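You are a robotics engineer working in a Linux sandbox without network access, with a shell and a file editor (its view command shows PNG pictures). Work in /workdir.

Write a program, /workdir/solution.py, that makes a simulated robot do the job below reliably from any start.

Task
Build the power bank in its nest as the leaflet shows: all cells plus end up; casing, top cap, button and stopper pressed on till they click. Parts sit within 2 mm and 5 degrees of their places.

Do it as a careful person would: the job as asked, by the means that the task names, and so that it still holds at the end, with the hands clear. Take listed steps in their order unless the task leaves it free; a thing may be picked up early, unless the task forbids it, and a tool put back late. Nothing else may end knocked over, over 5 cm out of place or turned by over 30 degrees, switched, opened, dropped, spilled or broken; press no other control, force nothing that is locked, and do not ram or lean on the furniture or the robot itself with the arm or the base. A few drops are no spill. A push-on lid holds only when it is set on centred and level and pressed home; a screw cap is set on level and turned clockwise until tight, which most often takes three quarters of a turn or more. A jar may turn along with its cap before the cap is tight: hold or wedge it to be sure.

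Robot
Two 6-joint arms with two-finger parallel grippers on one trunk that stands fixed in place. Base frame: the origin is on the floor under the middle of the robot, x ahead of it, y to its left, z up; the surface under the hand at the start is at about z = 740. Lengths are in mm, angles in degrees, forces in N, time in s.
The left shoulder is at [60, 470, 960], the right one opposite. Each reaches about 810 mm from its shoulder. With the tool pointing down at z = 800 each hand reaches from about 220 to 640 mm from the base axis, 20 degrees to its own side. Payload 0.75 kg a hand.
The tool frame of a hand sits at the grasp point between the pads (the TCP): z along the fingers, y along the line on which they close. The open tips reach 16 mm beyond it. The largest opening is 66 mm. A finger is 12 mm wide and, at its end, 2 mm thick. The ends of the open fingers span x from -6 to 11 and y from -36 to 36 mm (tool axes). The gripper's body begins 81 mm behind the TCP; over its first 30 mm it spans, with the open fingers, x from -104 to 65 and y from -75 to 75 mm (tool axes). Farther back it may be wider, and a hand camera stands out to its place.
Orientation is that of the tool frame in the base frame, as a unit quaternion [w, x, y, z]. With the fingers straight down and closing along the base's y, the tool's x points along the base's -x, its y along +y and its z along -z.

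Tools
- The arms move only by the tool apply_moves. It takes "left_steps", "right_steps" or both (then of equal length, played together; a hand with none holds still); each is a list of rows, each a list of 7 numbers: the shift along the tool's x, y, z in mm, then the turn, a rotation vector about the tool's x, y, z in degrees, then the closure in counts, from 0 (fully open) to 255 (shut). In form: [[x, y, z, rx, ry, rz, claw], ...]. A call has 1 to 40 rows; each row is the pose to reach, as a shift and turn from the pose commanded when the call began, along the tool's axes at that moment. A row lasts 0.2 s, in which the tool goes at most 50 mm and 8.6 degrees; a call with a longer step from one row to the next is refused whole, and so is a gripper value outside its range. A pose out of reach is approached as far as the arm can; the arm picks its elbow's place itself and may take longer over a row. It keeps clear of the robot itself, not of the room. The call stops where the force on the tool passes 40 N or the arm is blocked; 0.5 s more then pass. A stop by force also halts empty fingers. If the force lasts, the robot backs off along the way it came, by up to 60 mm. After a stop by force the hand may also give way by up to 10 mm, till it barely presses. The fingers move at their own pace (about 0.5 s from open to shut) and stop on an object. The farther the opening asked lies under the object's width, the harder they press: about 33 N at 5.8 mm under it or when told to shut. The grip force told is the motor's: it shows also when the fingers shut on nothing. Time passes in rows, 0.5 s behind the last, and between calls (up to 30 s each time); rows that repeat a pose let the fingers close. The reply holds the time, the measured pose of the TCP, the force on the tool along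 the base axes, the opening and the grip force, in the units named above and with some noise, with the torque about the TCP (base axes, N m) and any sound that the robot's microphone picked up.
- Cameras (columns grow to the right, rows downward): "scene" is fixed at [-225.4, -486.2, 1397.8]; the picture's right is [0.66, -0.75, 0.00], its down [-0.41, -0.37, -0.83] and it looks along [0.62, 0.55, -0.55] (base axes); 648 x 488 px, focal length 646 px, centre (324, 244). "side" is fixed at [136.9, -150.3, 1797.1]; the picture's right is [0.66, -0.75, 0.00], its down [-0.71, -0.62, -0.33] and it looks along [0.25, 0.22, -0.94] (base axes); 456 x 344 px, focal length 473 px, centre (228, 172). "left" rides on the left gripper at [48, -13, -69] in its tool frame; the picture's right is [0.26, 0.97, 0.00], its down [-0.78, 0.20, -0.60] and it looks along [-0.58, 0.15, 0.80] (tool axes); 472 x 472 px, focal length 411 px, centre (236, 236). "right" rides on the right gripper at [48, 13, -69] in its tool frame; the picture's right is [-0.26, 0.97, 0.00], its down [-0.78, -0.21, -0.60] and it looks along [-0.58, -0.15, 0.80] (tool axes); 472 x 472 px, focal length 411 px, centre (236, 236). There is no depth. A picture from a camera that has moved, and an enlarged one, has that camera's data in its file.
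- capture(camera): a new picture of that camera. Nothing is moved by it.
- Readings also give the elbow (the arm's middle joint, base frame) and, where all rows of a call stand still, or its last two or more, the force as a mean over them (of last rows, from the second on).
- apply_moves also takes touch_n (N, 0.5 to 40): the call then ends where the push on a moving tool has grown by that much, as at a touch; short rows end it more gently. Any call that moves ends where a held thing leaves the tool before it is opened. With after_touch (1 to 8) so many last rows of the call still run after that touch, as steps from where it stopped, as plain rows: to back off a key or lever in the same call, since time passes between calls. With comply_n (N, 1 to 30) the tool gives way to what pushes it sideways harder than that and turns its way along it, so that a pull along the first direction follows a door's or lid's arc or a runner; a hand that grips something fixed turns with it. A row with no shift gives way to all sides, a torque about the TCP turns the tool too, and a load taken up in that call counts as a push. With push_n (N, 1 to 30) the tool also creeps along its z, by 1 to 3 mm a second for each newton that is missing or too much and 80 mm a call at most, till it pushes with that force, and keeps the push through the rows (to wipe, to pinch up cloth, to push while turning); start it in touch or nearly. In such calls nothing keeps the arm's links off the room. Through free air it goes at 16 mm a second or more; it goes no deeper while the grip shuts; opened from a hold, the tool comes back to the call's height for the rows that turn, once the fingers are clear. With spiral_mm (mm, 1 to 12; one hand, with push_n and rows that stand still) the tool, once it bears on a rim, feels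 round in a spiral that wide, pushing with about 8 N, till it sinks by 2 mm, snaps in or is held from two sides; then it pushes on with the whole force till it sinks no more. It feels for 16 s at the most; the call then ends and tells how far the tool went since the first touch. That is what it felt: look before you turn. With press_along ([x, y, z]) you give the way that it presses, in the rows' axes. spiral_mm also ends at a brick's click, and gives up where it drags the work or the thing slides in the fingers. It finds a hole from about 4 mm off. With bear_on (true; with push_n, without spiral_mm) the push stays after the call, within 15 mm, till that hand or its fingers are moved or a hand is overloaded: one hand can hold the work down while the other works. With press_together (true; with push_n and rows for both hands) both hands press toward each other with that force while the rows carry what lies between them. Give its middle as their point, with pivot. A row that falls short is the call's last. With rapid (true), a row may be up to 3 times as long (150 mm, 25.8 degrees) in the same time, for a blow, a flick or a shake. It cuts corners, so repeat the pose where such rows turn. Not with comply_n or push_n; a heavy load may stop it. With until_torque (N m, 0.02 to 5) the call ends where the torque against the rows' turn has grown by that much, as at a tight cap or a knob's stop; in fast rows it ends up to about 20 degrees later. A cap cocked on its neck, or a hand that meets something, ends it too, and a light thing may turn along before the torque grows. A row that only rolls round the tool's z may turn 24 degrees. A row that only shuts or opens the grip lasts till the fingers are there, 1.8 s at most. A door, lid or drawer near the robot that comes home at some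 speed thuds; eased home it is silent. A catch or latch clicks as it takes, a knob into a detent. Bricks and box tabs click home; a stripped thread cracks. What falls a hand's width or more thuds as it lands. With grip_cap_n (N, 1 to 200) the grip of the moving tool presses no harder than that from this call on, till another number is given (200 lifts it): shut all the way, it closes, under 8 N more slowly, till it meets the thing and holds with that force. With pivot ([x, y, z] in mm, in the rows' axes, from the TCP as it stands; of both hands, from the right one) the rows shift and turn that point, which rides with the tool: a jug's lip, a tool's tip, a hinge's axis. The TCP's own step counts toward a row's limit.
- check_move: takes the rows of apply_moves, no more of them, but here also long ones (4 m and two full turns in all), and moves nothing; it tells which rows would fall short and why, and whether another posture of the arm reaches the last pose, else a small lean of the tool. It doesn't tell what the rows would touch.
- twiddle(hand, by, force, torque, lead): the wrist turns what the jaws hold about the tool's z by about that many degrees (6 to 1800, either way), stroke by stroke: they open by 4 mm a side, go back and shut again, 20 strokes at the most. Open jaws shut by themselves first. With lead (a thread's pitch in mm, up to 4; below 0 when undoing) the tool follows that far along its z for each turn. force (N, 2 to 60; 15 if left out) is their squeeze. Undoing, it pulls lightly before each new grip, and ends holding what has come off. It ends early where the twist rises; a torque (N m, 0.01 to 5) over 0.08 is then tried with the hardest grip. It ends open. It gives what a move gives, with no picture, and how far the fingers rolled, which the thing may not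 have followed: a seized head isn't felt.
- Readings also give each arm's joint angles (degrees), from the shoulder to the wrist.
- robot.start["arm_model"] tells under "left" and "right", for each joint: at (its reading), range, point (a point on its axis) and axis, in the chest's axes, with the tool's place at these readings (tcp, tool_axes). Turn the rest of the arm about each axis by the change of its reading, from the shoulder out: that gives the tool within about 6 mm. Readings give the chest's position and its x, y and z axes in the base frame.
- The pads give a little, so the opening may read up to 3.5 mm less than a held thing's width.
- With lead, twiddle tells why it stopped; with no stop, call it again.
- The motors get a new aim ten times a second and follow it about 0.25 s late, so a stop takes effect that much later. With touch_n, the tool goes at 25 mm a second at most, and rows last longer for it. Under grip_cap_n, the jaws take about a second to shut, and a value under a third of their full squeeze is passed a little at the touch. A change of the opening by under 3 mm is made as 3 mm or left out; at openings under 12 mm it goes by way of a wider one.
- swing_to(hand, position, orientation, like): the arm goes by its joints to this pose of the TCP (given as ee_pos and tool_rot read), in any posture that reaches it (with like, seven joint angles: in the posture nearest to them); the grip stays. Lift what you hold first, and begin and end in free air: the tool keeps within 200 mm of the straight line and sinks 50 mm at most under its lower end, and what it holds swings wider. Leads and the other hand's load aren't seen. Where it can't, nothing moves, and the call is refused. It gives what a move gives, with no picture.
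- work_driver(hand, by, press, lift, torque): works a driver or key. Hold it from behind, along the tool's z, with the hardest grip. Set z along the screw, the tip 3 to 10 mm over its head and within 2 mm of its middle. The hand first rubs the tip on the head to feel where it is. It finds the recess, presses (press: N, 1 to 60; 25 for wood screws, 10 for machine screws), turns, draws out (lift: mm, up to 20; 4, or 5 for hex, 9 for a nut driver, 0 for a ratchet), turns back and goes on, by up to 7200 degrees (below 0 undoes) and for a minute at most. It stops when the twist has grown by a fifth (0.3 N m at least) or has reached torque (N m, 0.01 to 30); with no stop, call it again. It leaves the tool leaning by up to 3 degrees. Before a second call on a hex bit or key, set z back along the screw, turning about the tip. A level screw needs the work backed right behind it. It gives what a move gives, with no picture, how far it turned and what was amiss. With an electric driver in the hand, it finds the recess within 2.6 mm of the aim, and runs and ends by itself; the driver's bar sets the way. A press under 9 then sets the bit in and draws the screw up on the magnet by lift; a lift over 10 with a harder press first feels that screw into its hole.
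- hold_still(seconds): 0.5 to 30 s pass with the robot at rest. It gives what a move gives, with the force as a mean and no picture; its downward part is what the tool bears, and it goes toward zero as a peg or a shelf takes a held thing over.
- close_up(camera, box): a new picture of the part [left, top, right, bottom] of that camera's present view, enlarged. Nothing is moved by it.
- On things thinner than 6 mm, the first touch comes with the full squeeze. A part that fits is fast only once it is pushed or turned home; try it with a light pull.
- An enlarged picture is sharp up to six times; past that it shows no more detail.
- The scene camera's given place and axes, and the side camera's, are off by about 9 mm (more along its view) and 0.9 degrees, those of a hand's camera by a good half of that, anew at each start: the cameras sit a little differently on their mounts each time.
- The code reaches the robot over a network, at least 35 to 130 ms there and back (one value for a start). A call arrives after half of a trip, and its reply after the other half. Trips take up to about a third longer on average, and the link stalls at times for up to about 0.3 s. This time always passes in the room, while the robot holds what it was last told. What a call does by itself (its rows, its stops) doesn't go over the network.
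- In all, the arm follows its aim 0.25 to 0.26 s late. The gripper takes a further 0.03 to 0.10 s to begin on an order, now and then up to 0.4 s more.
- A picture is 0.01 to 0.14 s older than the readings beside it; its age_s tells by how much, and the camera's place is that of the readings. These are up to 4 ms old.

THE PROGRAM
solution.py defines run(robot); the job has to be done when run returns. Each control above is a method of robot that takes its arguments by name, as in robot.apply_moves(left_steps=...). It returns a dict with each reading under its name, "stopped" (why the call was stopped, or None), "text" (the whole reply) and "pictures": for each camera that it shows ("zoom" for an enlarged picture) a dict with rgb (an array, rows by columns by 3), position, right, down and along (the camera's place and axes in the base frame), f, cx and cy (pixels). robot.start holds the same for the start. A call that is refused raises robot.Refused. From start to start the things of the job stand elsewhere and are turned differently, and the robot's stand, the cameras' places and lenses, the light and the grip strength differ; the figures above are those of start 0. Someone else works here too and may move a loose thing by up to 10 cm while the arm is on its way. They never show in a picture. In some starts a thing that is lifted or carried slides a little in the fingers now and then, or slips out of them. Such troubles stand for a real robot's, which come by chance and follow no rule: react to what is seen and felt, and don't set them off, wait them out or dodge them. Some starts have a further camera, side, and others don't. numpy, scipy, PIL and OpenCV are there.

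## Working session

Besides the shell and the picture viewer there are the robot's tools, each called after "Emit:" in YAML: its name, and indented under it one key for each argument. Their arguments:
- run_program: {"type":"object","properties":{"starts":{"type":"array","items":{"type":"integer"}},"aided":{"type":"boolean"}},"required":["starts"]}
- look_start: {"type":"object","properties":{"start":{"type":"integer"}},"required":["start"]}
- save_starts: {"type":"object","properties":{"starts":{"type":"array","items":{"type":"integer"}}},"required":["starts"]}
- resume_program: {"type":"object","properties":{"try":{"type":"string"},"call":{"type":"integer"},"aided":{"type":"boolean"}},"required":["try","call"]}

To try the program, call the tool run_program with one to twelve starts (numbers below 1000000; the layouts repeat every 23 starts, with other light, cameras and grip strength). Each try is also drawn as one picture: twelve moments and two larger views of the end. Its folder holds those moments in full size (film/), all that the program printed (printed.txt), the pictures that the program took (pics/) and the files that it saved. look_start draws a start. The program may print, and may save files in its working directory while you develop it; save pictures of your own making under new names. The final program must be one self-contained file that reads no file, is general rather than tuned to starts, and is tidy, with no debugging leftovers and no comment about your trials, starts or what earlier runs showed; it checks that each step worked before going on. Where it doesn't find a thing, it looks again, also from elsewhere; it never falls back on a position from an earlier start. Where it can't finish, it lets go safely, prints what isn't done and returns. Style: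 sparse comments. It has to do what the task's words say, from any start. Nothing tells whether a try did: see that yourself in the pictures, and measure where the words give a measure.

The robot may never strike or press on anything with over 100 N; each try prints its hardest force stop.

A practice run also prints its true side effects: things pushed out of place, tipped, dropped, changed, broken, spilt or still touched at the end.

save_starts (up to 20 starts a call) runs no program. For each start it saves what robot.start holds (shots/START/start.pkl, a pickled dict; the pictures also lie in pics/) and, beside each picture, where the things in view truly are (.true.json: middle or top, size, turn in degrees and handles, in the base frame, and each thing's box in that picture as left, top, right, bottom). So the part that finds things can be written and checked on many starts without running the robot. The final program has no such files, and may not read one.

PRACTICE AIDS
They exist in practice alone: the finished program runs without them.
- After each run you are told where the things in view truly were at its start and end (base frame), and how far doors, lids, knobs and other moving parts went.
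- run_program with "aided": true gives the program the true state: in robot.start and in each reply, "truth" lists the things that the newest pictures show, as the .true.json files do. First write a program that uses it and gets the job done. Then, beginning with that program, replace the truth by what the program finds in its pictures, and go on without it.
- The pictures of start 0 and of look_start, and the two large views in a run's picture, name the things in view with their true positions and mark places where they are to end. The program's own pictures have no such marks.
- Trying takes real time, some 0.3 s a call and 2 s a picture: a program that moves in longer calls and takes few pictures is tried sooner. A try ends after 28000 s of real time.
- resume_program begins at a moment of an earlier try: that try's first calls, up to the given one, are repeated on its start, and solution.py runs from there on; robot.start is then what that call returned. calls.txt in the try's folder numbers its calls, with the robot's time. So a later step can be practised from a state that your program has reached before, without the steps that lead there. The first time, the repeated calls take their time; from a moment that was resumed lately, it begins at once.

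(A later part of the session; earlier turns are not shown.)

```bash
cd /workdir; cat src/l_work.py
```

```text
# ---------------------------------------------------------------- the steps of the leaflet

# A rim that a part meets at some height over its seat: the play there along and across the nest,
# how hard the part may be rubbed about on it, and whose rim it is.
Gate = collections.namedtuple('Gate', 'height play rub guide', defaults=(0, None))


class Step:
    """A part, what it goes on, its seat there and the gates on the way.

    The fingertips can land at the height rim over the seat; the part may then still be spare too high.
    A part that cannot be held nearly all the way in goes in at a slope, one end first.
    """

    def __init__(self, kind, base, seat, gates, rim=-99, spare=0, slope=0, clicks=False):
        self.kind, self.base, self.seat, self.gates = kind, base, pose(seat), gates
        self.rim, self.spare, self.slope, self.clicks = rim, spare, slope, clicks


STEPS = [
    Step('bottom cap', 'nest', (0, 0, 0), [Gate(8.7, (0.6, 1.0), 4.5)]),
    Step('green plate', 'bottom cap', (0, 0, 4), [Gate(7, (1.0, 0.3))], rim=7, spare=2, slope=9),
    Step('black holder', 'bottom cap', (0, 0, 5.6), [Gate(5.4, (0.45, 0.45), 4.5)], rim=5.4, spare=1.5),
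    *[Step('cell', 'black holder', (k * PITCH, 0, 0.8), [Gate(11.2, (0.55, 0.55), 3)]) for k in range(-2, 3)],
    Step('orange holder', 'black holder', (0, 0, 56.1), [Gate(9.1, (0.7, 0.7), 2.2, 'cell')]),
    Step('red plate', 'orange holder', (0, 0, 10.25), [Gate(4.75, (0.45, 0.45))], rim=0, spare=3),
    Step('board', 'orange holder', (0, 0, 11.85), [Gate(3.15, (0.45, 0.45))], rim=-1.6, spare=1.9),
    Step('casing', 'bottom cap', (0, 0, 4),
         [Gate(73, (0.8, 0.8), 0, 'orange holder'), Gate(13.6, (0.9, 0.9), 7.5), Gate(7, (0.7, 0.7), 7.5)], clicks=True),
    Step('top cap', 'casing', (0, 0, 76.8), [Gate(5.2, (0.55, 0.55), 4.5)], rim=5.2, spare=2.2, clicks=True),
    Step('button', 'top cap', (32, 0, 5.15), [Gate(4.9, (0.6, 0.6), 3)], rim=4.85, spare=2.2, clicks=True),
    Step('stopper', 'top cap', (-28, 0, 4.8), [Gate(5.2, (0.6, 0.6), 3)], rim=5.2, spare=2.2, clicks=True),
]
# Parts that shift together within the play of what carries them.
LAYERS = (('nest',), ('bottom cap', 'green plate', 'black holder'), ('cell',), ('orange holder', 'red plate', 'board'),
          ('casing',), ('top cap', *SMALL))
# Thin plates roll out of a hard grip.
LIGHT_GRIP, HARD_GRIP = 5, 200
PUSHES, RUBS = (8, 15, 22, 28, 33), (1.5, 2.2, 3, 4.5, 6, 7.5)
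DITHER = 0.9 * np.array([(0, 0), (0, 0), (0, -1), (0, 1), (1, 0), (-1, 0), (0, -2), (0, 2)])


def sloped(kind, T, slope):
    """The pose T with one end raised, the other still on its level."""
    return T @ pose(abs(np.sin(np.radians(slope))) * SHAPES[kind].hi[0] * EZ, about(1, slope))


def backed(T, distance):
    return T @ pose((0, 0, -distance))


def feet_of(mesh):
    """The corners of a long part's underside, or the middle of a short one's."""
    return np.array([(x * mesh.hi[0], y * mesh.hi[1], 0) for x, y in CORNERS]) if mesh.hi[0] > 45 else np.zeros((1, 3))


class Fitting:
    """Puts the part that an arm holds into its seat, while the other arm watches.

    Meanwhile the nest and what is built in are taken to be where the working arm's camera shows them.
    """

    def __init__(self, job, step, leg):
        self.job, self.rig, self.step, self.leg, self.arm, self.thing = job, job.rig, step, leg, leg.arm, leg.arm.load
        self.home = {thing: thing.T for thing in [job.nest, *job.built]}
        self.place, self.axes, self.gate, self.clicks = job.seat(step), job.nest.T[:3, :3], step.gates[0], job.rig.clicks
        feet = feet_of(self.thing.mesh)
        level = apply(leg.end, feet)[:, 2]
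        self.feet = feet[level < level.min() + 2]
        self.uphill = self.axes.T @ unit((leg.end[:3, 3] - apply(leg.end, self.feet).mean(0)) * (1, 1, 0)) * (step.slope > 0)

    def guides(self):
        """The things that make up the present gate."""
        layer = next(layer for layer in LAYERS if (self.gate.guide or self.step.base) in layer)
        return [thing for thing in self.home if thing.kind in layer]

    def guided(self, T):
        """A planned pose, moved as the guides have turned out to lie."""
        moved = np.array([thing.T @ inv(self.home[thing]) @ T for thing in self.guides()])
        return pose(moved[:, :3, 3].mean(0), moved[0, :3, :3])

    def tool_at(self, height, aside=(0, 0, 0)):
        """The tool pose that has the part so high over its place."""
        return shifted(self.guided(self.leg.end), height * EZ + self.axes @ aside) @ inv(self.arm.grasp)

    def points(self):
        return apply(self.arm.grasp, self.feet)

    def height(self):
        """How high the part's leading corners are over their places."""
        return apply(self.arm.tool(), self.points())[:, 2] - apply(self.leg.end, self.feet)[:, 2]

    def lowest(self):
        """The height at which the fingertips land."""
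        tips = apply(self.tool_at(0), opened(FINGER_ENDS, self.leg.grasp.width))[:, 2].min()
        return max(self.place[2, 3] + self.step.rim - tips, 0)

    def fit_group(self, things, shots, cov):
        """A fit of things as one body, and their middle, whose pose it gives."""
        middle = pose(np.mean([thing.middle() for thing in things], 0))
        group = [(thing.mesh, inv(middle) @ thing.T) for thing in things]
        return Fit(shots, group, middle, cov, self.job.hiding(things, shots), count=400), middle

    def sight(self, things, shots, shift):
        fit, middle = self.fit_group(things, shots, spread((shift, shift * 0.7, 0.3), (0.2, 0.2, shift * 0.6)))
        for thing in things:
            thing.T = levelled(fit.T, middle[2, 3]) @ inv(middle) @ thing.T
        return fit

    def sight_guides(self, shots):
        guides = self.guides()
        fits = [self.sight(group, shots, 0.7) for group in ([[cell] for cell in guides] if self.gate.guide == 'cell' else [guides])]
        if all(fit.points > 100 and fit.score < 0.15 for fit in fits):
            raise Lost('the %s is not in its place' % guides[0].kind)

    def scene(self):
        T = self.arm.tool() @ self.arm.grasp if self.arm.load else self.thing.T
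        return np.r_[box_of(*self.job.part(self.step.base).body()), box_of(self.thing.mesh, T)]

    def shots(self):
        """A picture by the working hand and one by the watching hand, which is put right by how it first showed the stack."""
        own, side = self.rig.shot(self.arm), self.rig.shot(self.watcher, self.scene())
        if self.correction is None:
            told = side.T
            for things, cov in ((list(self.home), spread(1.2, 0.3)), (self.guides(), spread(0.4, 0.12))):
                fit, middle = self.fit_group(things, [side], cov)
                side.T = middle @ inv(fit.T) @ side.T
            self.correction = side.T @ inv(told)
        else:
            side.T = self.correction @ side.T
        return [own, side]

    def look(self):
        shots = self.shots()
        self.sight_guides(shots)
        self.job.sight_load(self.arm, shots)
        return shots

    def approach(self):
        job, arm, rig = self.job, self.arm, self.rig
        others = [thing for thing in job.built if thing.kind == self.thing.kind]
        away = -4 * sum(np.sign(x) for thing in others if abs(x := (inv(self.place) @ thing.T)[0, 3]) < 1.5 * PITCH)
        entry = max(self.gate.height, *(box_of(*t.body())[:, 2].max() - self.place[2, 3] for t in self.home if t not in others))
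        job.travel(arm, arm.joints(reachable(arm, self.tool_at(entry + 21, (away, 34, 0)))))
        shot = rig.shot(arm)
        job.sight_load(arm, [shot])
        self.sight(list(self.home), [shot], 1.5)
        self.sight_guides([shot])
        rig.line(arm, self.tool_at(entry + 17, (away, 0, 0)), 12)
        rig.line(arm, self.tool_at(entry + 7, (away / 4, 0, 0)), 5)
        self.watcher, self.correction = job.watch(arm, self.scene()), None
        if job.check_poles(self.thing, self.look()) < 0:
            arm.grasp = inv(arm.tool()) @ self.thing.T
            raise Trouble('the cell is upside down')

    def descend(self, height):
        """Goes down in short stretches that keep the part on its line."""
        start = self.height().mean()
        for level in np.linspace(start, height, int(abs(start - height) / 14) + 2)[1:]:
            self.rig.line(self.arm, self.tool_at(level, 2 * self.uphill), 5, free=False)
            if level > height:
                box = apply(self.arm.grasp, box_of(self.thing.mesh, ALONE))
                self.rig.steer(self.arm, self.tool_at(level), box, (1.2, 1.2, 3), 3, self.axes)
        if start - height > 20:
            self.look()

    def enter(self):
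        """Gets the part past the present gate; where it lands on the rim, feels round, looks again and tries to one side."""
        arm, rig, gate = self.arm, self.rig, self.gate
        depth = max(gate.height - 3.5, self.lowest() - 0.5)
        inside = max(gate.height - 1.9, self.lowest() + 0.9)
        for aside in DITHER:
            q = arm.joints(self.tool_at(gate.height, np.r_[aside, 0] + 2 * self.uphill))
            arc = arm.motion(q, self.points()).mean(0)[:, 1]
            axes = self.axes - np.outer(EZ, arc @ self.axes / arc[2]) * (1, 1, 0)
            rig.steer(arm, arm.tool(q + SHOULDER * 2.5 / arc[2]), self.points(), (*gate.play, 1.1), 10, axes)
            rig.dip(arm, self.points().mean(0), self.height().mean() - depth)
            if self.height().max() > inside and self.thing.kind not in PLATES:
                middle = self.tool_at(self.height().mean(), np.r_[aside, 0])
                rig.bear(arm, middle, self.points().mean(0), 5)
                for sideways in RUBS:
                    if sideways <= gate.rub and self.height().mean() > inside:
                        rig.rub(arm, middle, self.points().mean(0), 5, sideways)
            if self.thing.kind != 'cell' or self.height().max() > inside:
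                self.look()
            if self.height().max() < inside:
                return
            rig.line(arm, shifted(arm.tool(), (gate.height + 4.5 - self.height().min()) * EZ), 4, free=False)
            self.look()
            rig.line(arm, self.tool_at(gate.height + 3, 2 * self.uphill), 4)
        raise Trouble('the %s does not go in' % self.thing.kind)

    def lower(self):
        """Takes the part on down as far as it goes in the hand."""
        arm, rig, low = self.arm, self.rig, self.lowest()
        if self.step.slope:
            for level in np.linspace(self.height().mean(), low + 1, 3)[1:]:
                rig.steer(arm, self.tool_at(level, 2 * self.uphill), self.points(), (1, 0.4, 0.6), 2, self.axes)
            rig.steer(arm, self.tool_at(low + 0.5, -0.5 * self.uphill), self.points(), (0.5, 0.5, 0.7), 4, self.axes)
        elif self.height().mean() > low + 0.5:
            rig.line(arm, self.tool_at(low - 0.7), 3, free=False)
        if self.height().mean() > low + 1.2 and self.thing.kind not in PLATES and not self.step.clicks:
            rig.bear(arm, arm.tool(), self.points().mean(0), 7)
            if self.height().mean() > low + 3.5:
                raise Trouble('the %s jams' % self.thing.kind)

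    def clicked(self):
        return self.rig.clicks > self.clicks

    def press(self, arm, point):
        """Pushes down harder and harder till there is a click."""
        start = arm.tool()
        with contextlib.suppress(Trouble):
            for force in PUSHES:
                if not self.clicked():
                    self.rig.bear(arm, shifted(start, (arm.tool() - start)[2, 3] * EZ), point, force)
        self.rig.bear(arm, arm.tool(), point, 0)

    def seen(self):
        """Where the part lies now that it is let go, and how far its corners are from their places."""
        job, thing, shots = self.job, self.thing, self.shots()
        seat = min(twins_of(thing.kind, self.guided(self.place)), key=lambda T: norm(gap(T, thing.T)[3:]))
        best = job.refit(thing, shots, spread((1.2, 1.2, 0.4), (0.5, 0.5, 1)), seat)
        high, (length, width, _) = self.step.gates[-1].height, thing.mesh.hi
        tilts = [about(axis, sign * min(np.degrees(high / size / 2), 20)) for axis, size in ((0, width), (1, length)) for sign in (-1, 1)]
        for askew in [pose(high * EZ), *(pose(high / 2 * EZ, R) for R in tilts if length > 45)]:
            fit = job.refit(thing, shots, spread(1.5, (3, 1.5, 1.5), self.axes), seat @ askew)
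            if fit.score > best.score + 0.04:
                best = fit
        if best.score < 0.2:
            raise Lost('the %s is gone from its seat' % thing.kind)
        feet = feet_of(thing.mesh)
        thing.T = best.T
        return apply(best.T, feet) - apply(seat, feet)

    def settle(self, off):
        """Nudges a part that lies on a rim toward its place, with a fingertip near its worse end."""
        ends = off.reshape(2, 2, 3).mean(1)
        worse = int(np.argmax(norm(ends)))
        normal = self.thing.T[:3, 2] * (1, 1, 0)
        way = unit(-ends[worse] * (1, 1, 0) / 2 + unit(normal) * min(norm(normal) / 0.03, 1))
        spot = apply(self.thing.T, ((2 * worse - 1) * 42, 0, 2 if self.thing.kind in PLATES else self.thing.mesh.hi[2]))
        arm, _ = self.job.touch(spot)
        self.rig.line(arm, shifted(arm.tool(), way * (norm(ends[worse, :2]) + 2.5) - EZ), 2, free=False)
        self.job.withdraw(arm)

    def review(self):
        """Brings both cameras back to look at the part."""
        self.job.look_over(self.arm, self.thing, self.leg.hold)
        self.watcher, self.correction = self.job.watch(self.arm, self.scene()), None

    def check(self):
        """Makes sure that the part let go lies in its seat, or ready to be pressed home."""
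        limit = self.gate.height - 1.2 if self.step.clicks else 1.8
        for attempt in range(5):
            off = self.seen()
            if off[:, 2].max() < limit or self.clicked():
                return
            if attempt == 4 or self.thing.kind in ('cell', 'casing', *SMALL) or norm(off).max() > 12:
                raise Trouble('the %s is not in its seat' % self.thing.kind)
            self.settle(off)
            self.review()

    def put_in(self):
        job, arm, thing, step = self.job, self.arm, self.thing, self.step
        self.approach()
        for self.gate in step.gates:
            self.descend(self.gate.height + 3)
            self.enter()
        self.lower()
        if step.clicks and self.lowest() < 0.3:
            self.press(arm, self.points().mean(0))
        if thing.kind == 'casing' and not self.clicked():
            raise Trouble('the casing does not click')
        job.let_go(arm, self.leg.release)
        if not self.clicked():
            self.check()
        for _ in range(3):
            if step.clicks and not self.clicked():
                presser, point = job.touch(apply(thing.T, (0, 0, thing.mesh.hi[2])))
                self.press(presser, point)
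                job.withdraw(presser)
        if step.clicks and not self.clicked():
< truncated lines 286-359 >
...im - step.spare, rest).astype(np.float32)
        rate_stations(self.arms, grasps, [goal], Room(then, floor))
        goal.cost[~np.tile([grasp.last for grasp in grasps], 2)] = np.inf
        stops = None
        for skews in (SQUARE,) if held else (SQUARE, ASKEW):
            start = Station(twins_of(thing.kind, thing.T), skews=skews)
            rate_stations(self.arms, grasps, [start], Room(now))
            if held:
                start.cost[:] = np.inf
                start.cost[(self.arms.index(held.arm) + 1) * len(grasps) - 1] = 0
            cost, legs = cheapest_route(start, [], goal, not aside)
            if cost > 6.5 and np.isfinite(start.cost).any():
                stops = self.stops(thing.kind, grasps, np.maximum(now, then)) if stops is None else stops
                cost, legs = cheapest_route(start, stops, goal, not aside)
            if legs:
                return Leg(thing, self.arms, grasps, legs, cost)

    def spots(self, heights, radius, near):
        """Free places on the table, away from the nest."""
        area = self.area & (norm(GRID_POINTS - self.nest.T[:2, 3]) > 70)
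        return free_spots(heights, area, radius + 12, near) or free_spots(heights, area, radius, near)

    def stops(self, kind, grasps, heights):
        radius = norm((SHAPES[kind].hi - SHAPES[kind].lo)[[0, 2]]) / 2 + 6
        stops = stations_at(kind, self.spots(heights, radius, (self.nest.T[0, 3] - 130, self.nest.T[1, 3] / 2)))
        if stops:
            rate_stations(self.arms, grasps, stops, Room(heights))
        return stops

    def in_nest(self, thing):
        return np.all(np.abs(apply(inv(self.nest.T) @ thing.T, thing.mesh.skin)[:, :2]) < (60, 20), 1).any()

    def best_leg(self, things, aside):
        """The cheapest carry of one of the things, or else of a neighbour that is in their way."""
        legs = [leg for thing in things if (leg := self.route(thing, aside))]
        if legs:
            return min(legs, key=lambda leg: leg.cost)
        for thing in things:
            spacing = {other: min(norm(other.middle() - X) for X in (thing.middle(), self.nest.T[:3, 3]))
                       for other in self.loose if other is not thing}
            near = sorted(spacing, key=spacing.get)[:6]
            for blockers in [[other] for other in near] + [near]:
                if self.route(thing, aside, without=blockers):
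                    for other in blockers:
                        if leg := self.route(other, aside=True):
                            return leg

    def choose(self):
        """What to carry next: what lies in the nest, what the stack will put out of reach, or the part whose turn it is."""
        kind = self.steps_left()[0].kind
        due, inside = [t for t in self.loose if t.kind == kind], [t for t in self.loose if self.in_nest(t)]
        if not due:
            raise Lost('no %s is in sight' % kind)
        if inside and (leg := self.best_leg(inside, len(inside) > 1 or inside[0] not in due)):
            return leg
        for thing in self.loose:
            if thing.kind != kind and not thing.can_wait:
                thing.can_wait, waiting = True, self.route(thing, later=True)
                if not waiting or waiting.cost > 14:
                    leg = self.route(thing, aside=True) if waiting else self.best_leg([thing], True)
                    if leg and (not waiting or leg.cost < waiting.cost):
                        thing.can_wait = False
                        return leg
        leg = self.best_leg(due, False)
        if not leg:
            self.lose(due[0])
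        return leg

    def look_over(self, arm, thing, hold):
        """Takes the arm to where it sees the whole thing, near to where it will grip it."""
        room, X = self.room(), box_of(*thing.body())
        is_long = thing.mesh.hi[0] > 45
        shifts = itertools.product((45, 60, 30) if is_long else (0, 20, -15), (0, 20, -20) if is_long else (40, -40, 25, -25), (-55, -80))
        T = reachable(arm, shifted(thing.T @ hold @ pose(list(shifts)), 15 * EZ))
        for share in (0.85, 0.45):
            q = self.viewpoints(arm, T, X, room, share)
            if not len(q):
                q = self.viewpoints(arm, orbit(arm, thing.middle(), (140, 240), (0, 45)), X, room, share)
                q = q[np.argsort(np.abs(q - arm.joints(thing.T @ hold)).max(1))]
            if len(q):
                arm.opening = 66
                return self.travel(arm, q[0], room)
        self.travel(arm, arm.joints(T[0]), room)

    def pick(self, leg):
        """Takes the thing up, unless a close look shows that the plan no longer holds."""
        arm, rig, thing = leg.arm, self.rig, leg.thing
        thing.T = leg.start
        self.look_over(arm, thing, leg.hold)
        shots = [rig.shot(arm)]
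        poses = [thing.T, thing.turned(HALF_TURN)][:1 + (thing.kind in ('board', 'top cap'))]
        cov = spread((2, 2, 1.2), 3 if thing.kind in SMALL else (1, 1, 2))
        fit = max((self.locate(thing, shots, cov, T) for T in poses), key=lambda fit: fit.score)
        if fit.score < LEAST_SCORE / (1 + self.misses(thing)):
            self.lose(thing)
        change, thing.T = gap(fit.T, thing.T), fit.T
        if self.check_poles(thing, shots) < 0 or norm(change[:3]) > 5 or norm(change[3:]) > 8:
            return
        near = reachable(arm, backed(thing.T @ leg.hold, 24))
        if norm(gap(near, arm.tool())[3:]) < 10:
            rig.line(arm, near, 18, wait=1)
        else:
            self.travel(arm, arm.joints(near), self.room([thing]))
        shots.append(rig.shot(arm))
        again = self.refit(thing, shots[1:], spread(1, 1))
        if again.points > 60 and again.score < 0.4 * fit.score:
            self.lose(thing)
        thing.T = self.refit(thing, shots, spread(1, (0.5, 0.5, 1))).T
        goal = thing.T @ leg.hold
        rig.grip(arm, leg.opening)
        rig.line(arm, backed(goal, 1), 6)
        rig.steer(arm, goal, TIP[None], (1.5, 1.0, 0.6), 8, levelled(goal, 0)[:3, :3])
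        if thing.kind in PLATES and apply(leg.grasp.T, FINGER_ENDS)[:, 2].min() > 0:
            rig.dip(arm, TIP, 1.5)
        taken = inv(arm.tool()) @ thing.T
        for _ in range(4):
            rig.grip(arm, 0, grip_cap_n=LIGHT_GRIP if thing.kind in PLATES else HARD_GRIP)
            if arm.squeeze > 2.5:
                break
        if not -4.5 < arm.width - leg.grasp.width < 3:
            rig.grip(arm, leg.opening)
            self.withdraw(arm)
            self.lose(thing)
        self.loose.remove(thing)
        arm.load, arm.grasp, self.leg = thing, squared(taken, leg.grasp), leg

    def sight_load(self, arm, shots):
        """Sees how the load sits in the fingers."""
        thing = arm.load
        thing.T = arm.tool() @ arm.grasp
        cov = spread((1, 0.6, 1), (2 if thing.kind in PLATES else 0.7, 1.5, 0.8), arm.tool()[:3, :3])
        fit = self.locate(thing, shots, cov, arm.tool() @ squared(arm.grasp, self.leg.grasp))
        if fit.points > 60 and fit.score < 0.17:
            self.leg.failures += 1
            raise Trouble('the %s is not seen in the hand' % thing.kind)
        thing.T, arm.grasp = fit.T, inv(arm.tool()) @ fit.T

    def watch(self, worker, X):
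        """Brings the other arm to where it sees the points X from the front."""
        arm, room, front = self.other(worker), self.room(), bearing(self.nest.T[:3, 1])
        low = Room(self.heights(), np.where(norm(GRID_POINTS - X.mean(0)[:2]) < 62, TABLE, self.heights()))
        for share, leeway, slants in ((0.85, 60, (42, 64)), (0.6, 100, (25, 64))):
            T = np.r_[orbit(arm, X.mean(0), (210, 380), slants, (front - leeway, front + leeway), 12000), arm.tool()[None]]
            q = self.viewpoints(arm, T, X, low, share)
            q = q[between_arms(arm, q, worker) > 55]
            sight = X.mean(0) - (arm.tool(q) @ arm.lens())[:, :3, 3]
            cost = (norm(sight) / 150 + (np.degrees(np.arcsin(unit(sight * (1, 1, 0)) @ self.nest.T[:3, 0])) / 35) ** 2
                    + ((angle(sight, -EZ) - 54) / 14) ** 2 + np.minimum(np.abs(q - arm.q).max(1), 40) / 60 + strain(q) / 3)
            for best in q[np.argsort(cost)[:12]]:
                if np.abs(best - arm.q).max() < 0.01:
                    return arm
                path = self.rig.course(arm, best, room)
                if between_arms(arm, path, worker).min() > 30:
                    arm.opening = 66
                    self.rig.follow({arm: path}, wait=1)
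                    return arm
        raise Trouble('the nest cannot be watched')

    def touch(self, X):
        """Sets the shut fingertips of a hand lightly on the point X; tells the arm and the point on it that touches."""
        room, options = Room(self.heights(), np.full(EXTENT, TABLE, np.float32)), []
        turns = np.array(list(itertools.product(range(0, 360, 15), range(-40, 41, 5))), float)
        R = self.nest.T[:3, :3] @ about(2, turns[:, 0]) @ DOWN @ about(1, turns[:, 1])
        points = TIP + 4.5 * np.outer(np.clip(-R[:, 2, 0] / 0.08, -1, 1), EX)
        T = pose(X - (R @ points[..., None])[..., 0], R)
        for arm in self.arms:
            cost = rate_tool(arm, T, np.zeros(len(T)), room)[0] + (turns[:, 1] / 25) ** 2 + np.abs(R[:, :, 1] @ self.nest.T[:3, 0])
            options.append((cost.min(), arm, cost.argmin()))
        cost, arm, k = min(options, key=lambda option: option[0])
        if not np.isfinite(cost):
            raise Trouble('out of reach')
        self.travel(arm, arm.joints(shifted(T[k], 14 * EZ)))
        self.rig.grip(arm, 0, grip_cap_n=HARD_GRIP)
        self.rig.line(arm, shifted(T[k], 3 * EZ), 5)
        self.rig.steer(arm, shifted(T[k], 2.5 * EZ), points[k][None], (0.7, 0.7, 1), 6, self.nest.T[:3, :3])
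        self.rig.dip(arm, points[k], apply(arm.tool(), points[k])[2] - X[2] + 1.5)
        return arm, points[k]

    def withdraw(self, arm):
        """Backs an empty hand out the way it came."""
        self.rig.line(arm, reachable(arm, backed(arm.tool(), 40)), 10, free=False)

    def rise(self, arm):
        """Lifts the hand and its load straight up till they are clear of everything under them."""
        room = self.room()
        need = np.clip(22 - room.over(room.tight, arm.tool(), hand_points(arm)), 0, 110)
        if need > 8:
            self.rig.line(arm, shifted(arm.tool(), max(need, 25) * EZ), 8, free=False)

    def let_go(self, arm, opening):
        """Eases off any push, opens the fingers and backs away; the load is a loose thing again."""
        thing = arm.load
        thing.T = arm.tool() @ arm.grasp
        self.rig.grip(arm, arm.opening)
        arm.load = None
        self.loose.append(thing)
        self.rig.grip(arm, opening)
        self.withdraw(arm)

    def put_down(self, leg):
        """Sets the load on the table, to be taken again later or in another way."""
        arm, rig, thing = leg.arm, self.rig, leg.thing
        self.travel(arm, arm.joints(reachable(arm, shifted(leg.end, 25 * EZ) @ inv(arm.grasp))))
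        self.sight_load(arm, [rig.shot(arm)])
        rig.line(arm, shifted(leg.end, 4 * EZ) @ inv(arm.grasp), 8)
        rig.line(arm, shifted(leg.end, -1.5 * EZ) @ inv(arm.grasp), 2.5, free=False)
        self.let_go(arm, leg.release)
        thing.T = pose((*thing.T[:2, 3], leg.end[2, 3]), leg.end[:3, :3])
        thing.examined, thing.can_wait = thing.kind not in SMALL, True

    def abandon(self, arm):
        """Opens the hand just over a free spot, whatever it may still hold."""
        heights, T = self.heights(), arm.tool()
        drop = apply(T, hand_points(arm))[:, 2].min() - T[2, 3]
        for spot in self.spots(heights, 45, (T[:2, 3] + (350, 150 * arm.side)) / 2):
            low = pose(spot + (4 - drop) * EZ, T[:3, :3])
            if np.isfinite(strain(arm.joints(low))) and Room(heights).for_hand(low, 66) > 3:
                self.travel(arm, arm.joints(reachable(arm, shifted(low, 25 * EZ))))
                self.rig.line(arm, low, 6, free=False)
                break
        arm.load, self.stale = None, True
        self.rig.grip(arm, min(arm.width + 20, 66))
        self.rise(arm)

    def deliver(self, leg):
        """Takes the load to its seat or to the table; plans anew if it has slid in the fingers or did not go in."""
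        arm, thing = leg.arm, leg.thing
        self.rise(arm)
        if arm.width < min(0.8, leg.grasp.width - 4.5):
            arm.load = None
            raise Lost('the %s has slipped out' % thing.kind)
        if arm.width < leg.grasp.width - 4.5 or leg.failures > 3:
            return self.abandon(arm)
        self.sight_load(arm, [self.rig.shot(arm)])
        slide = gap(inv(arm.grasp), leg.grasp.T)
        if leg.failures or self.stale or norm(slide[:3]) > 4 or norm(slide[3:]) > 6:
            due = thing.kind == self.steps_left()[0].kind and not any(map(self.in_nest, self.loose))
            self.leg = self.route(thing, aside=not due or self.stale or leg.failures > 1, held=leg)
            if not self.leg:
                return self.abandon(arm)
            self.leg.failures, leg = leg.failures, self.leg
        leg.failures += 1
        if leg.last:
            Fitting(self, self.steps_left()[0], leg).run()
        else:
            self.put_down(leg)

    def steady(self):
        """Gets an arm that was stopped into free air, where its commanded pose can be set again."""
        for arm in self.arms:
            if not arm.aim_known:
                self.rise(arm)
                self.rig.anchor(arm)

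    def advance(self):
        self.steady()
        unknown = [thing for thing in self.loose if not thing.examined]
        if any(arm.load for arm in self.arms):
            self.deliver(self.leg)
        elif self.stale:
            if self.built:
                self.audit()
            self.survey()
            self.stale = False
        elif unknown:
            self.examine(unknown[0])
        else:
            self.pick(self.choose())

    def build(self):
        setbacks = 0
        for _ in range(250):
            if not self.steps_left():
                return
            try:
                self.advance()
            except Exception as trouble:
                self.stale |= type(trouble) is not Trouble
                setbacks += 1
                if setbacks > 30:
                    raise

    def finish(self):
        """Lets go of anything held and takes both hands clear."""
        self.steady()
        for arm in self.arms:
            if arm.load:
                self.rise(arm)
                self.abandon(arm)
        for arm in sorted(self.arms, key=lambda arm: -arm.tool()[2, 3]):
            self.park(arm, self.room())


def run(robot):
    job = Builder(robot)
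    for stage in (job.build, job.finish):
        try:
            stage()
        except Exception as trouble:
            print('Gave up:', trouble)
    for note in job.doubts + ['the %s is not built in' % step.kind for step in job.steps_left()]:
        print('Not done:', note)
```

```bash
cd /workdir; sed -n 282,362p src/l_work.py; wc -l src/*.py
```

```text
                presser, point = job.touch(apply(thing.T, (0, 0, thing.mesh.hi[2])))
                self.press(presser, point)
                job.withdraw(presser)
        if step.clicks and not self.clicked():
            job.doubts.append('the %s did not click' % thing.kind)

    def run(self):
        try:
            self.put_in()
        finally:
            for thing, T in self.home.items():
                thing.T = T
        self.thing.T, self.thing.step = self.place, self.step
        self.job.loose.remove(self.thing)
        self.job.built.append(self.thing)


# ---------------------------------------------------------------- handling the parts

class Leg:
    """One carry of a part: by which arm and grasp, from which pose to which, and whether that is its seat."""

    def __init__(self, thing, arms, grasps, legs, cost):
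        source, target, choice = legs[0]
        self.thing, self.cost, self.last = thing, cost, len(legs) == 1
        self.arm, self.grasp = arms[choice // len(grasps)], grasps[choice % len(grasps)]
        self.start, skew = source.ways[source.way[choice]]
        self.hold = inv(self.start) @ skewed(self.start @ self.grasp.T, *skew)
        self.end = target.ways[target.way[choice]][0]
        self.opening, self.release, self.failures = source.opening[choice], target.opening[choice], 0


def squared(grasp, planned):
    """A part's pose in the tool frame, centred between the fingers and flat to them as the planned grasp has it."""
    pinch = apply(planned.T, TIP)
    R = turn_onto(grasp[:3, :3] @ planned.T[:3, 1], EY) @ grasp[:3, :3]
    return pose(apply(grasp, pinch) * (1, 0, 1) - R @ pinch, R)


class Builder(Table):

    def __init__(self, robot):
        super().__init__(robot)
        self.leg, self.stale, self.doubts = None, True, []

    def part(self, kind):
        return next(thing for thing in [self.nest] + self.built if thing.kind == kind)

    def seat(self, step):
        return self.part(step.base).T @ step.seat

    def steps_left(self):
        return [step for step in STEPS if all(thing.step is not step for thing in self.built)]

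    def outlook(self, thing, without):
        """The step for a thing, its seat, and the heights of the stack and of all else when its turn has come."""
        steps, stack = self.steps_left(), list(self.built)
        own = [step for step in steps if step.kind == thing.kind]
        step = own[0 if own[0] is steps[0] else -1]
        for coming in steps[:steps.index(step) + 1]:
            stack.append(Thing(coming.kind, next(t for t in [self.nest] + stack if t.kind == coming.base).T @ coming.seat))
        gone = {earlier.kind for earlier in steps[:steps.index(step)]} - {thing.kind}
        rest = self.heights([thing, *without, *self.built, *(t for t in self.loose if t.kind in gone)])
        return step, stack[-1].T, height_map([t.body() for t in stack[:-1]]), rest

    def route(self, thing, aside=False, later=False, without=(), held=None):
        """The first leg of the best way for a thing to its seat, or None.

        aside: by way of a spot on the table; later: as it would be when its turn has come; held: the leg that has it in hand.
        """
        step, seat, stack, rest = self.outlook(thing, without)
        then, grasps = np.maximum(stack, rest), list(grasps_of(thing.kind))
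        now = then if later else self.heights([thing, *without])
        if held:
            T = inv(held.arm.grasp)
            grasps.append(Grasp(apply(T, TIP), T[:3, :3], 0, held.grasp.width, 0, held.grasp.last))
        goal = Station([sloped(thing.kind, T, slope) for T in twins_of(thing.kind, seat) for slope in {step.slope, -step.slope}])
        floor = np.maximum(stack if thing.kind == 'cell' else seat[2, 3] + step.rim - step.spare, rest).astype(np.float32)
        rate_stations(self.arms, grasps, [goal], Room(then, floor))
        goal.cost[~np.tile([grasp.last for grasp in grasps], 2)] = np.inf
        stops = None
   106 src/a_head.py
    89 src/b_mesh.py
   144 src/c_parts.py
   219 src/d_vision.py
    38 src/e_kin.py
   119 src/f_arm.py
    80 src/g_calib.py
   336 src/h_find.py
   259 src/i_plan.py
   187 src/j_rig.py
   306 src/k_job.py
   660 src/l_work.py
  2543 total
```

```bash
cd /workdir; cat src/j_rig.py src/f_arm.py
```

```text
# ---------------------------------------------------------------- moving the arms

def between(A, B, pace):
    """Poses along the straight line from A to B, at most pace mm apart."""
    d = gap(B, A)
    share = np.linspace(0, 1, int(max(norm(d[:3]), 6 * norm(d[3:])) / pace) + 2)[1:, None]
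    return pose(A[:3, 3] + share * d[:3], rot(share * d[3:]) @ A[:3, :3])


def reachable(arm, T):
    """T, drawn toward the shoulder as far as the arm needs."""
    wrist = T[..., :3, 3] - HAND * T[..., :3, 2] - arm.stand()[:3, 3]
    level = wrist * (1, 1, 0)
    most = np.sqrt((REACH + 4) ** 2 - wrist[..., 2] ** 2)
    return shifted(T, -unit(level) * np.maximum(norm(level) - most, 0)[..., None])


def hand_points(arm):
    """Points on the hand and on its load, in the tool frame."""
    points = [opened(FINGER_ENDS[::3], max(arm.width, arm.opening)), opened(FINGER_ROOTS, arm.width), HAND_BODY]
    if arm.load:
        points.append(apply(arm.grasp, box_points(*zip(arm.load.mesh.lo, arm.load.mesh.hi), 15)))
    return np.concatenate(points)


def ways_along(q0, path):
    """The way each joint goes in each row of a path; one that hardly moves rests, one that pauses keeps its way."""
    steps = np.diff(np.r_[[q0], path], axis=0)
    ways = np.sign(steps) * (np.abs(steps) > 0.004) * (np.abs(steps).sum(0) > 0.07)
    for k in range(1, len(ways)):
        ways[k] = np.where(ways[k], ways[k], ways[k - 1])
    return ways


# How far a move typically misses: as a whole, and joint by joint.
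TOOL_JITTER, JOINT_JITTER = spread(0.52, 0.13), np.diag([0.03, 0.1, 0.08, 0.04, 0.05, 0.04]) ** 2
JOINT_SETS = np.array(list(itertools.product((0, 1), repeat=6))[1:])


class Rig:
    def __init__(self, robot):
        self.robot = robot
        self.arms = [Arm(name, robot.start) for name in ('left', 'right')]
        self.clicks, self.time = 0, 0.0

    def take(self, reply):
        self.clicks += 'snap' in reply['text'] or 'click' in reply['text']
        self.time = reply.get('time', self.time)
        for arm in self.arms:
            arm.read(reply)
        return reply

    def anchor(self, arm):
        """Rows count from the commanded pose, which drifts and is unknown after a stop; a swing in free air sets it."""
        aim = arm.lead(arm.q, 0)
        T = chain(arm.shoulder, aim)[0]
        try:
            self.take(self.robot.swing_to(hand=arm.name, position=T[:3, 3].tolist(), like=arm.angles,
                                          orientation=np.roll(Rotation.from_matrix(T[:3, :3]).as_quat(), 1).tolist()))
            arm.aim, arm.aim_known = aim, True
        except self.robot.Refused:
            pass

    def send(self, aims, **options):
        """Plays joint aims, given row by row for one or both arms."""
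        if not all(np.isfinite(rows).all() for rows in aims.values()):
            raise Trouble('out of reach')
        aims = {arm: within_limits(arm.aim, rows) for arm, rows in aims.items()}
        count = max(map(len, aims.values()))
        for first in range(0, count, 40):
            part = {arm: rows[np.minimum(np.arange(first, min(first + 40, count)), len(rows) - 1)] for arm, rows in aims.items()}
            steps = {arm.name + '_steps': arm.rows(rows).tolist() for arm, rows in part.items()}
            reply = self.take(self.robot.apply_moves(**steps, **options))
            stopped = reply['stopped'] or 'out of reach' in reply['text'] and 'out of reach'
            for arm, rows in part.items():
                arm.aim = arm.q if stopped else rows[-1]
                arm.aim_known &= not stopped
            if stopped:
                raise Trouble('the arm was stopped: %s' % stopped)

    def follow(self, paths, wait=0, free=True):
        """Takes the arms along joint paths, after taking up their slack; in free air this also teaches how large that is."""
        if not all(np.isfinite(path).all() for path in paths.values()):
            raise Trouble('out of reach')
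        aims, sure = {}, {}
        for arm, path in paths.items():
            ways = ways_along(arm.q, path)
            sure[arm] = ways[-1] * (np.abs(path[-1] - np.r_[[arm.q], path][max(len(path) - 2, 0)]) > 0.4)
            aims[arm] = np.r_[[arm.lead(arm.q, 0.8 * ways[0])], arm.lead(path, ways)[[*range(len(path)), *[-1] * wait]]]
        self.send(aims)
        for arm in paths:
            if free and arm.aim_known:
                arm.learn(sure[arm])

    def line(self, arm, T, pace=12, wait=0, free=True):
        self.follow({arm: arm.joints(reachable(arm, between(arm.tool(), T, pace)))}, wait, free)

    def grip(self, arm, opening, push_on=False, **options):
        arm.opening = np.clip(opening, 0, 66)
        self.send({arm: (arm.aim if push_on else arm.lead(arm.q, 0))[None]}, **options)

    def shot(self, arm, X=None):
        """A picture by the arm's camera, enlarged to show the points X if they are given."""
        if X is None:
            return Shot(self.take(self.robot.capture(camera=arm.name))['pictures'][arm.name], arm)
        u = arm.camera.pixels(apply(inv(arm.tool() @ arm.lens()), X))
        side = int(np.clip(np.ptp(u, axis=0).max() + 20, 90, arm.camera.size.min()))
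        corner = np.clip((u.min(0) + u.max(0) - side) / 2, 0, arm.camera.size - side).astype(int)
        reply = self.take(self.robot.close_up(camera=arm.name, box=[*corner.tolist(), *(corner + side).tolist()]))
        return Shot(reply['pictures']['zoom'], arm)

    def steer(self, arm, goal, points, tolerance, tries, axes=np.eye(3)):
        """Corrects the tool till the points it carries are that near, along the axes, to where they would be at the goal."""
        tolerance, extra = np.broadcast_to(tolerance, points.shape), np.zeros((2, 6))
        for attempt in range(tries + 1):
            off = ((apply(goal, points) - apply(arm.tool(), points)) @ axes / tolerance).ravel()
            if np.abs(off).max() < 1 + attempt / tries / 2:
                return True
            if attempt == tries:
                return False
            J = (axes.T @ arm.motion(arm.q, points) / tolerance[..., None]).reshape(-1, 6)
            T, pivots, hinges = chain(np.zeros(3), arm.q)
            inverse = np.linalg.pinv(twists(pivots, hinges, T[:3, 3]))
            # Every joint that moves adds its jitter, so only those are used that are worth it.
            some = J * JOINT_SETS[:, None]
            steps = np.linalg.solve(np.swapaxes(some, 1, 2) @ some + np.eye(6), (off @ some)[..., None])[..., 0]
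            jitter = np.sum(some @ (inverse @ TOOL_JITTER @ inverse.T + JOINT_JITTER) * some, (1, 2))
            step, before = steps[np.argmin(np.sum((off - steps @ J.T) ** 2, 1) + jitter)], arm.q
            way = np.sign(step)
            ways = np.array([way < 0, way > 0])
            self.send({arm: (arm.lead(before + step, way) + (extra * ways).sum(0))[None]})
            # A joint that stuck or missed is aimed that much farther or nearer when it next goes the same way.
            stuck = (arm.q - before) * way < 0.3 * np.abs(step)
            extra += ways * np.where(stuck, 0.08 * way, 0.4 * np.clip(before + step - arm.q, -0.5, 0.5))

    def dip(self, arm, point, depth):
        """Lowers a point that the tool carries by the shoulder alone, which the other joints' jitter does not disturb."""
        turn = -depth / arm.motion(arm.q, point[None])[0, 2, 1]
        self.follow({arm: arm.q + np.linspace(0, turn, int(abs(depth) / 2.5) + 2)[1:, None] * SHOULDER}, free=False)

    def land(self, arm, point):
        """Lowers a point that is nearly there till it rests lightly on what is under it."""
        for _ in range(3):
            before = apply(arm.tool(), point)[2]
            self.dip(arm, point, 2.4)
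            if before - apply(arm.tool(), point)[2] < 1.2:
                return

    def bear(self, arm, T, point, force):
        """Makes a point on the tool push straight down with that force."""
        self.send({arm: np.linspace(arm.aim, arm.pushing(T, point, -force * EZ), 4)[[1, 2, 3, 3]]})

    def rub(self, arm, T, point, force, sideways):
        """Bears down on a point and pushes it sideways, once all round."""
        forces = np.roll(circle(2 * sideways, -force, n=8), int(2 * sideways), 0)
        self.send({arm: arm.pushing(T, point, np.r_[forces, forces[:1], [-force * EZ]])})

    def course(self, arm, goal, room):
        """Joint angles row by row to the goal: up, across and down, as low as the room allows."""
        ends = [arm.tool(), arm.tool(goal)]
        points, ways = hand_points(arm), []
        for T, q in zip(ends, (arm.q, goal)):
            inward = unit((arm.shoulder - T[:3, 3]) * (1, 1, 0))
            ways.append([(0, q[None])])
            for rise, back in itertools.product((20, 40, 70, 110, 170), (0, 50, 130)):
                up = shifted(T, min(rise, 40) * EZ)
                steps = np.r_[between(T, up, 20), between(up, shifted(T, rise * EZ + back * inward), 35)[int(rise <= 40 and not back):]]
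                steps = arm.joints(reachable(arm, steps))
                if np.all((steps > LOWER_LIMIT) & (steps < UPPER_LIMIT)):
                    ways[-1].append((rise + back, np.r_[[q], steps]))
        best = -np.inf, None
        for (_, out), (_, home) in sorted(itertools.product(*ways), key=lambda pair: pair[0][0] + pair[1][0]):
            path = np.r_[out, subdivided(out[-1], [home[-1]], 42), home[::-1][1:]]
            T = arm.tool(np.linspace(path[:-1], path[1:], 4, axis=1)[:, :3].reshape(-1, 6))
            T = np.r_[T, ends[1:]]
            gone = np.r_[0, np.cumsum(norm(np.diff(T[:, :3, 3], axis=0)))]
            clear = room.over(room.wide, T, points)
            spare = (clear - np.minimum(32, np.minimum(clear[0] + 0.7 * gone, clear[-1] + 0.7 * (gone[-1] - gone)))).min()
            if spare > best[0]:
                best = spare, path[1:]
            if spare > -2:
                break
        if best[0] < -22:
            raise Trouble('no way for the arm')
        return best[1]


def twists(points, axes, X):
    """Columns: the nudge of a body at X per degree of turn about each axis."""
    return np.swapaxes(np.concatenate([np.cross(axes, X[..., None, :] - points) * np.pi / 180, axes], -1), -1, -2)


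ERROR_SIZES = np.repeat((2.0, 5.0, 0.5, 6.0, 0.7), (6, 3, 3, 3, 3))
CLAW_WIDTHS, CLAW_COUNTS = (0, 12.1, 18.9, 27.1, 35, 49.9, 66), (255, 210, 180, 150, 120, 60, 0)
# A joint rests off its aim by its sag, and by its slack in the direction it went; both grow with the hand's lever (m).
SAG, SAG_BY_LEVER = np.array([(0, 0.1, -0.25, 0, -0.11, 0), (0, -3.2, 0, -3.6, -3.2, 0)])
SLACK, SLACK_BY_LEVER = np.array([(0.16, 0.55, 0.38, 0.17, 0.2, 0.21), (0, 1.3, 0, 0, 0, 0)])
STIFFNESS = np.radians([172, 255, 227, 58, 110, 12]) * 1000  # N mm a degree
SHOULDER = np.eye(6)[1]


class Arm:
    """One arm: its readings, its aim, and the errors that lie between the readings and the truth."""

    def __init__(self, name, start):
        self.name, self.side = name, 1 if name == 'left' else -1
        self.shoulder = np.array([60.0, 470.0 * self.side, 960.0])
        self.error = np.zeros(18)  # joint offsets, nudge of the shoulder, nudge of the camera on its mount
        self.doubt, self.balance = np.diag(ERROR_SIZES ** 2), np.ones(3)
        self.trim = np.eye(4)  # a further correction that holds for one piece of work
        self.shunned = []  # tool poses at which something went wrong
        self.read(start)
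        self.aim, self.aim_known, self.opening = self.q.copy(), False, self.width
        self.sag, self.slack = SAG.copy(), SLACK.copy()
        self.load = self.grasp = None  # the thing held, and its pose in the tool frame
        self.camera = View(start['pictures'][name])
        self.mount = inv(chain(self.shoulder, self.q)[0]) @ self.camera.T

    def read(self, reply):
        if self.name + '_tool_rot' not in reply:
            return
        w, x, y, z = reply[self.name + '_tool_rot']
        told = pose(reply[self.name + '_ee_pos'], Rotation.from_quat([x, y, z, w]).as_matrix())
        q = np.array(reply[self.name + '_joint angles'])[[0, 1, 3, 4, 5, 6]] * np.where([1, 0, 0, 1, 0, 1], -self.side, 1)
        T, points, axes = chain(self.shoulder, q)
        J = twists(points, axes, T[:3, 3])
        weighted = J.T / np.repeat((0.08, 0.05), 3) ** 2
        self.q = q + np.linalg.solve(weighted @ J + np.eye(6) / 0.04 ** 2, weighted @ gap(told, T))
        self.width, self.angles = reply[self.name + '_grip_width'], list(reply[self.name + '_joint angles'])
        self.squeeze = reply[self.name + '_gripper_force']

    def stand(self):
        return self.trim @ pose(self.shoulder + self.error[6:9], rot(self.error[9:12]))

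    def tool(self, q=None):
        return self.stand() @ chain(np.zeros(3), (self.q if q is None else q) + self.error[:6])[0]

    def lens(self):
        return self.mount @ pose(self.error[12:15], rot(self.error[15:]))

    def joints(self, T):
        return solve_joints(np.zeros(3), inv(self.stand()) @ T) - self.error[:6]

    def sway(self, q, X):
        """How the camera's errors nudge a body at X that is fixed to it: (..., 6, 18)."""
        T, points, axes = chain(np.zeros(3), q + self.error[:6])
        B = self.stand()
        camera = B @ T @ self.lens()
        eye, shift = np.swapaxes(camera[..., :3, :3], -1, -2), np.broadcast_to(np.eye(6, 3), X.shape[:-1] + (6, 3))
        return np.concatenate([twists(apply(B, points), axes @ B[:3, :3].T, X), shift,
                               twists(B[:3, 3], np.broadcast_to(np.eye(3), eye.shape), X),
                               shift @ camera[..., :3, :3], twists(camera[..., None, :3, 3], eye, X)], -1)

    def fingers(self):
        return [(mesh, self.tool() @ pose((0, side * self.width / 2, 0))) for side, mesh in FINGERS.items()]

    def motion(self, q, points):
        """How points that the tool carries move per degree of each joint: (points, 3, 6)."""
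        _, pivots, hinges = chain(np.zeros(3), q + self.error[:6])
        X = apply(self.tool(q), points)
        return twists(apply(self.stand(), pivots), np.broadcast_to(hinges, (len(X), 6, 3)), X)[:, :3]

    def lead(self, q, way):
        """The aim that takes each joint to q going that way (-1 or 1), or lets it rest there (0)."""
        T, points, axes = chain(np.zeros(3), q)
        lever = -np.degrees(twists(points, axes, (points[..., 3, :] + T[..., :3, 3]) / 2)[..., 2, :]) / 1000
        return q + self.sag + SAG_BY_LEVER * lever + way * (self.slack + SLACK_BY_LEVER * lever)

    def pushing(self, T, point, force):
        """The aim that lies just so far past the tool pose T that a point on the tool pushes with that force."""
        q = self.joints(T)
        return self.lead(q, 0.5 * SHOULDER * force.any()) + np.degrees(force @ self.motion(q, point[None])[0]) / STIFFNESS

    def learn(self, way):
        miss = 0.06 * np.clip(self.aim - self.lead(self.q, way), -0.5, 0.5)
        self.sag = SAG + np.clip(self.sag - SAG + miss * np.abs(way), -0.25, 0.25)
        self.slack = SLACK + np.clip(self.slack - SLACK + miss * way, -0.12, 0.12)

    def rows(self, aims):
        D = inv(chain(self.shoulder, self.aim)[0]) @ chain(self.shoulder, aims)[0]
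        return np.c_[D[:, :3, 3], rotvec(D[:, :3, :3]), np.full(len(D), np.interp(self.opening, CLAW_WIDTHS, CLAW_COUNTS))]


def subdivided(q0, stops, pace):
    """Joint angles row by row through the stops, at most pace mm (and a sixth as many degrees) a row."""
    path = []
    for q in stops:
        T = chain(np.zeros(3), np.linspace(q0, q, 9))[0]
        D = inv(T[:-1]) @ T[1:]
        size = max(8 * norm(D[:, :3, 3]).max(), 48 * norm(rotvec(D[:, :3, :3])).max(), 5 * np.abs(q - q0).max())
        path += list(np.linspace(q0, q, int(size / pace) + 2)[1:])
        q0 = q


def within_limits(q0, aims):
    """The aims, with more put in where a step is too long for one row."""
    rows = []
    for q in aims:
        D = inv(chain(np.zeros(3), q0)[0]) @ chain(np.zeros(3), q)[0]
        count = int(max(norm(D[:3, 3]) / 48, norm(rotvec(D[:3, :3])) / 8.3)) + 1
        rows += list(np.linspace(q0, q, count + 1)[1:])
        q0 = q
    return np.array(rows)
```

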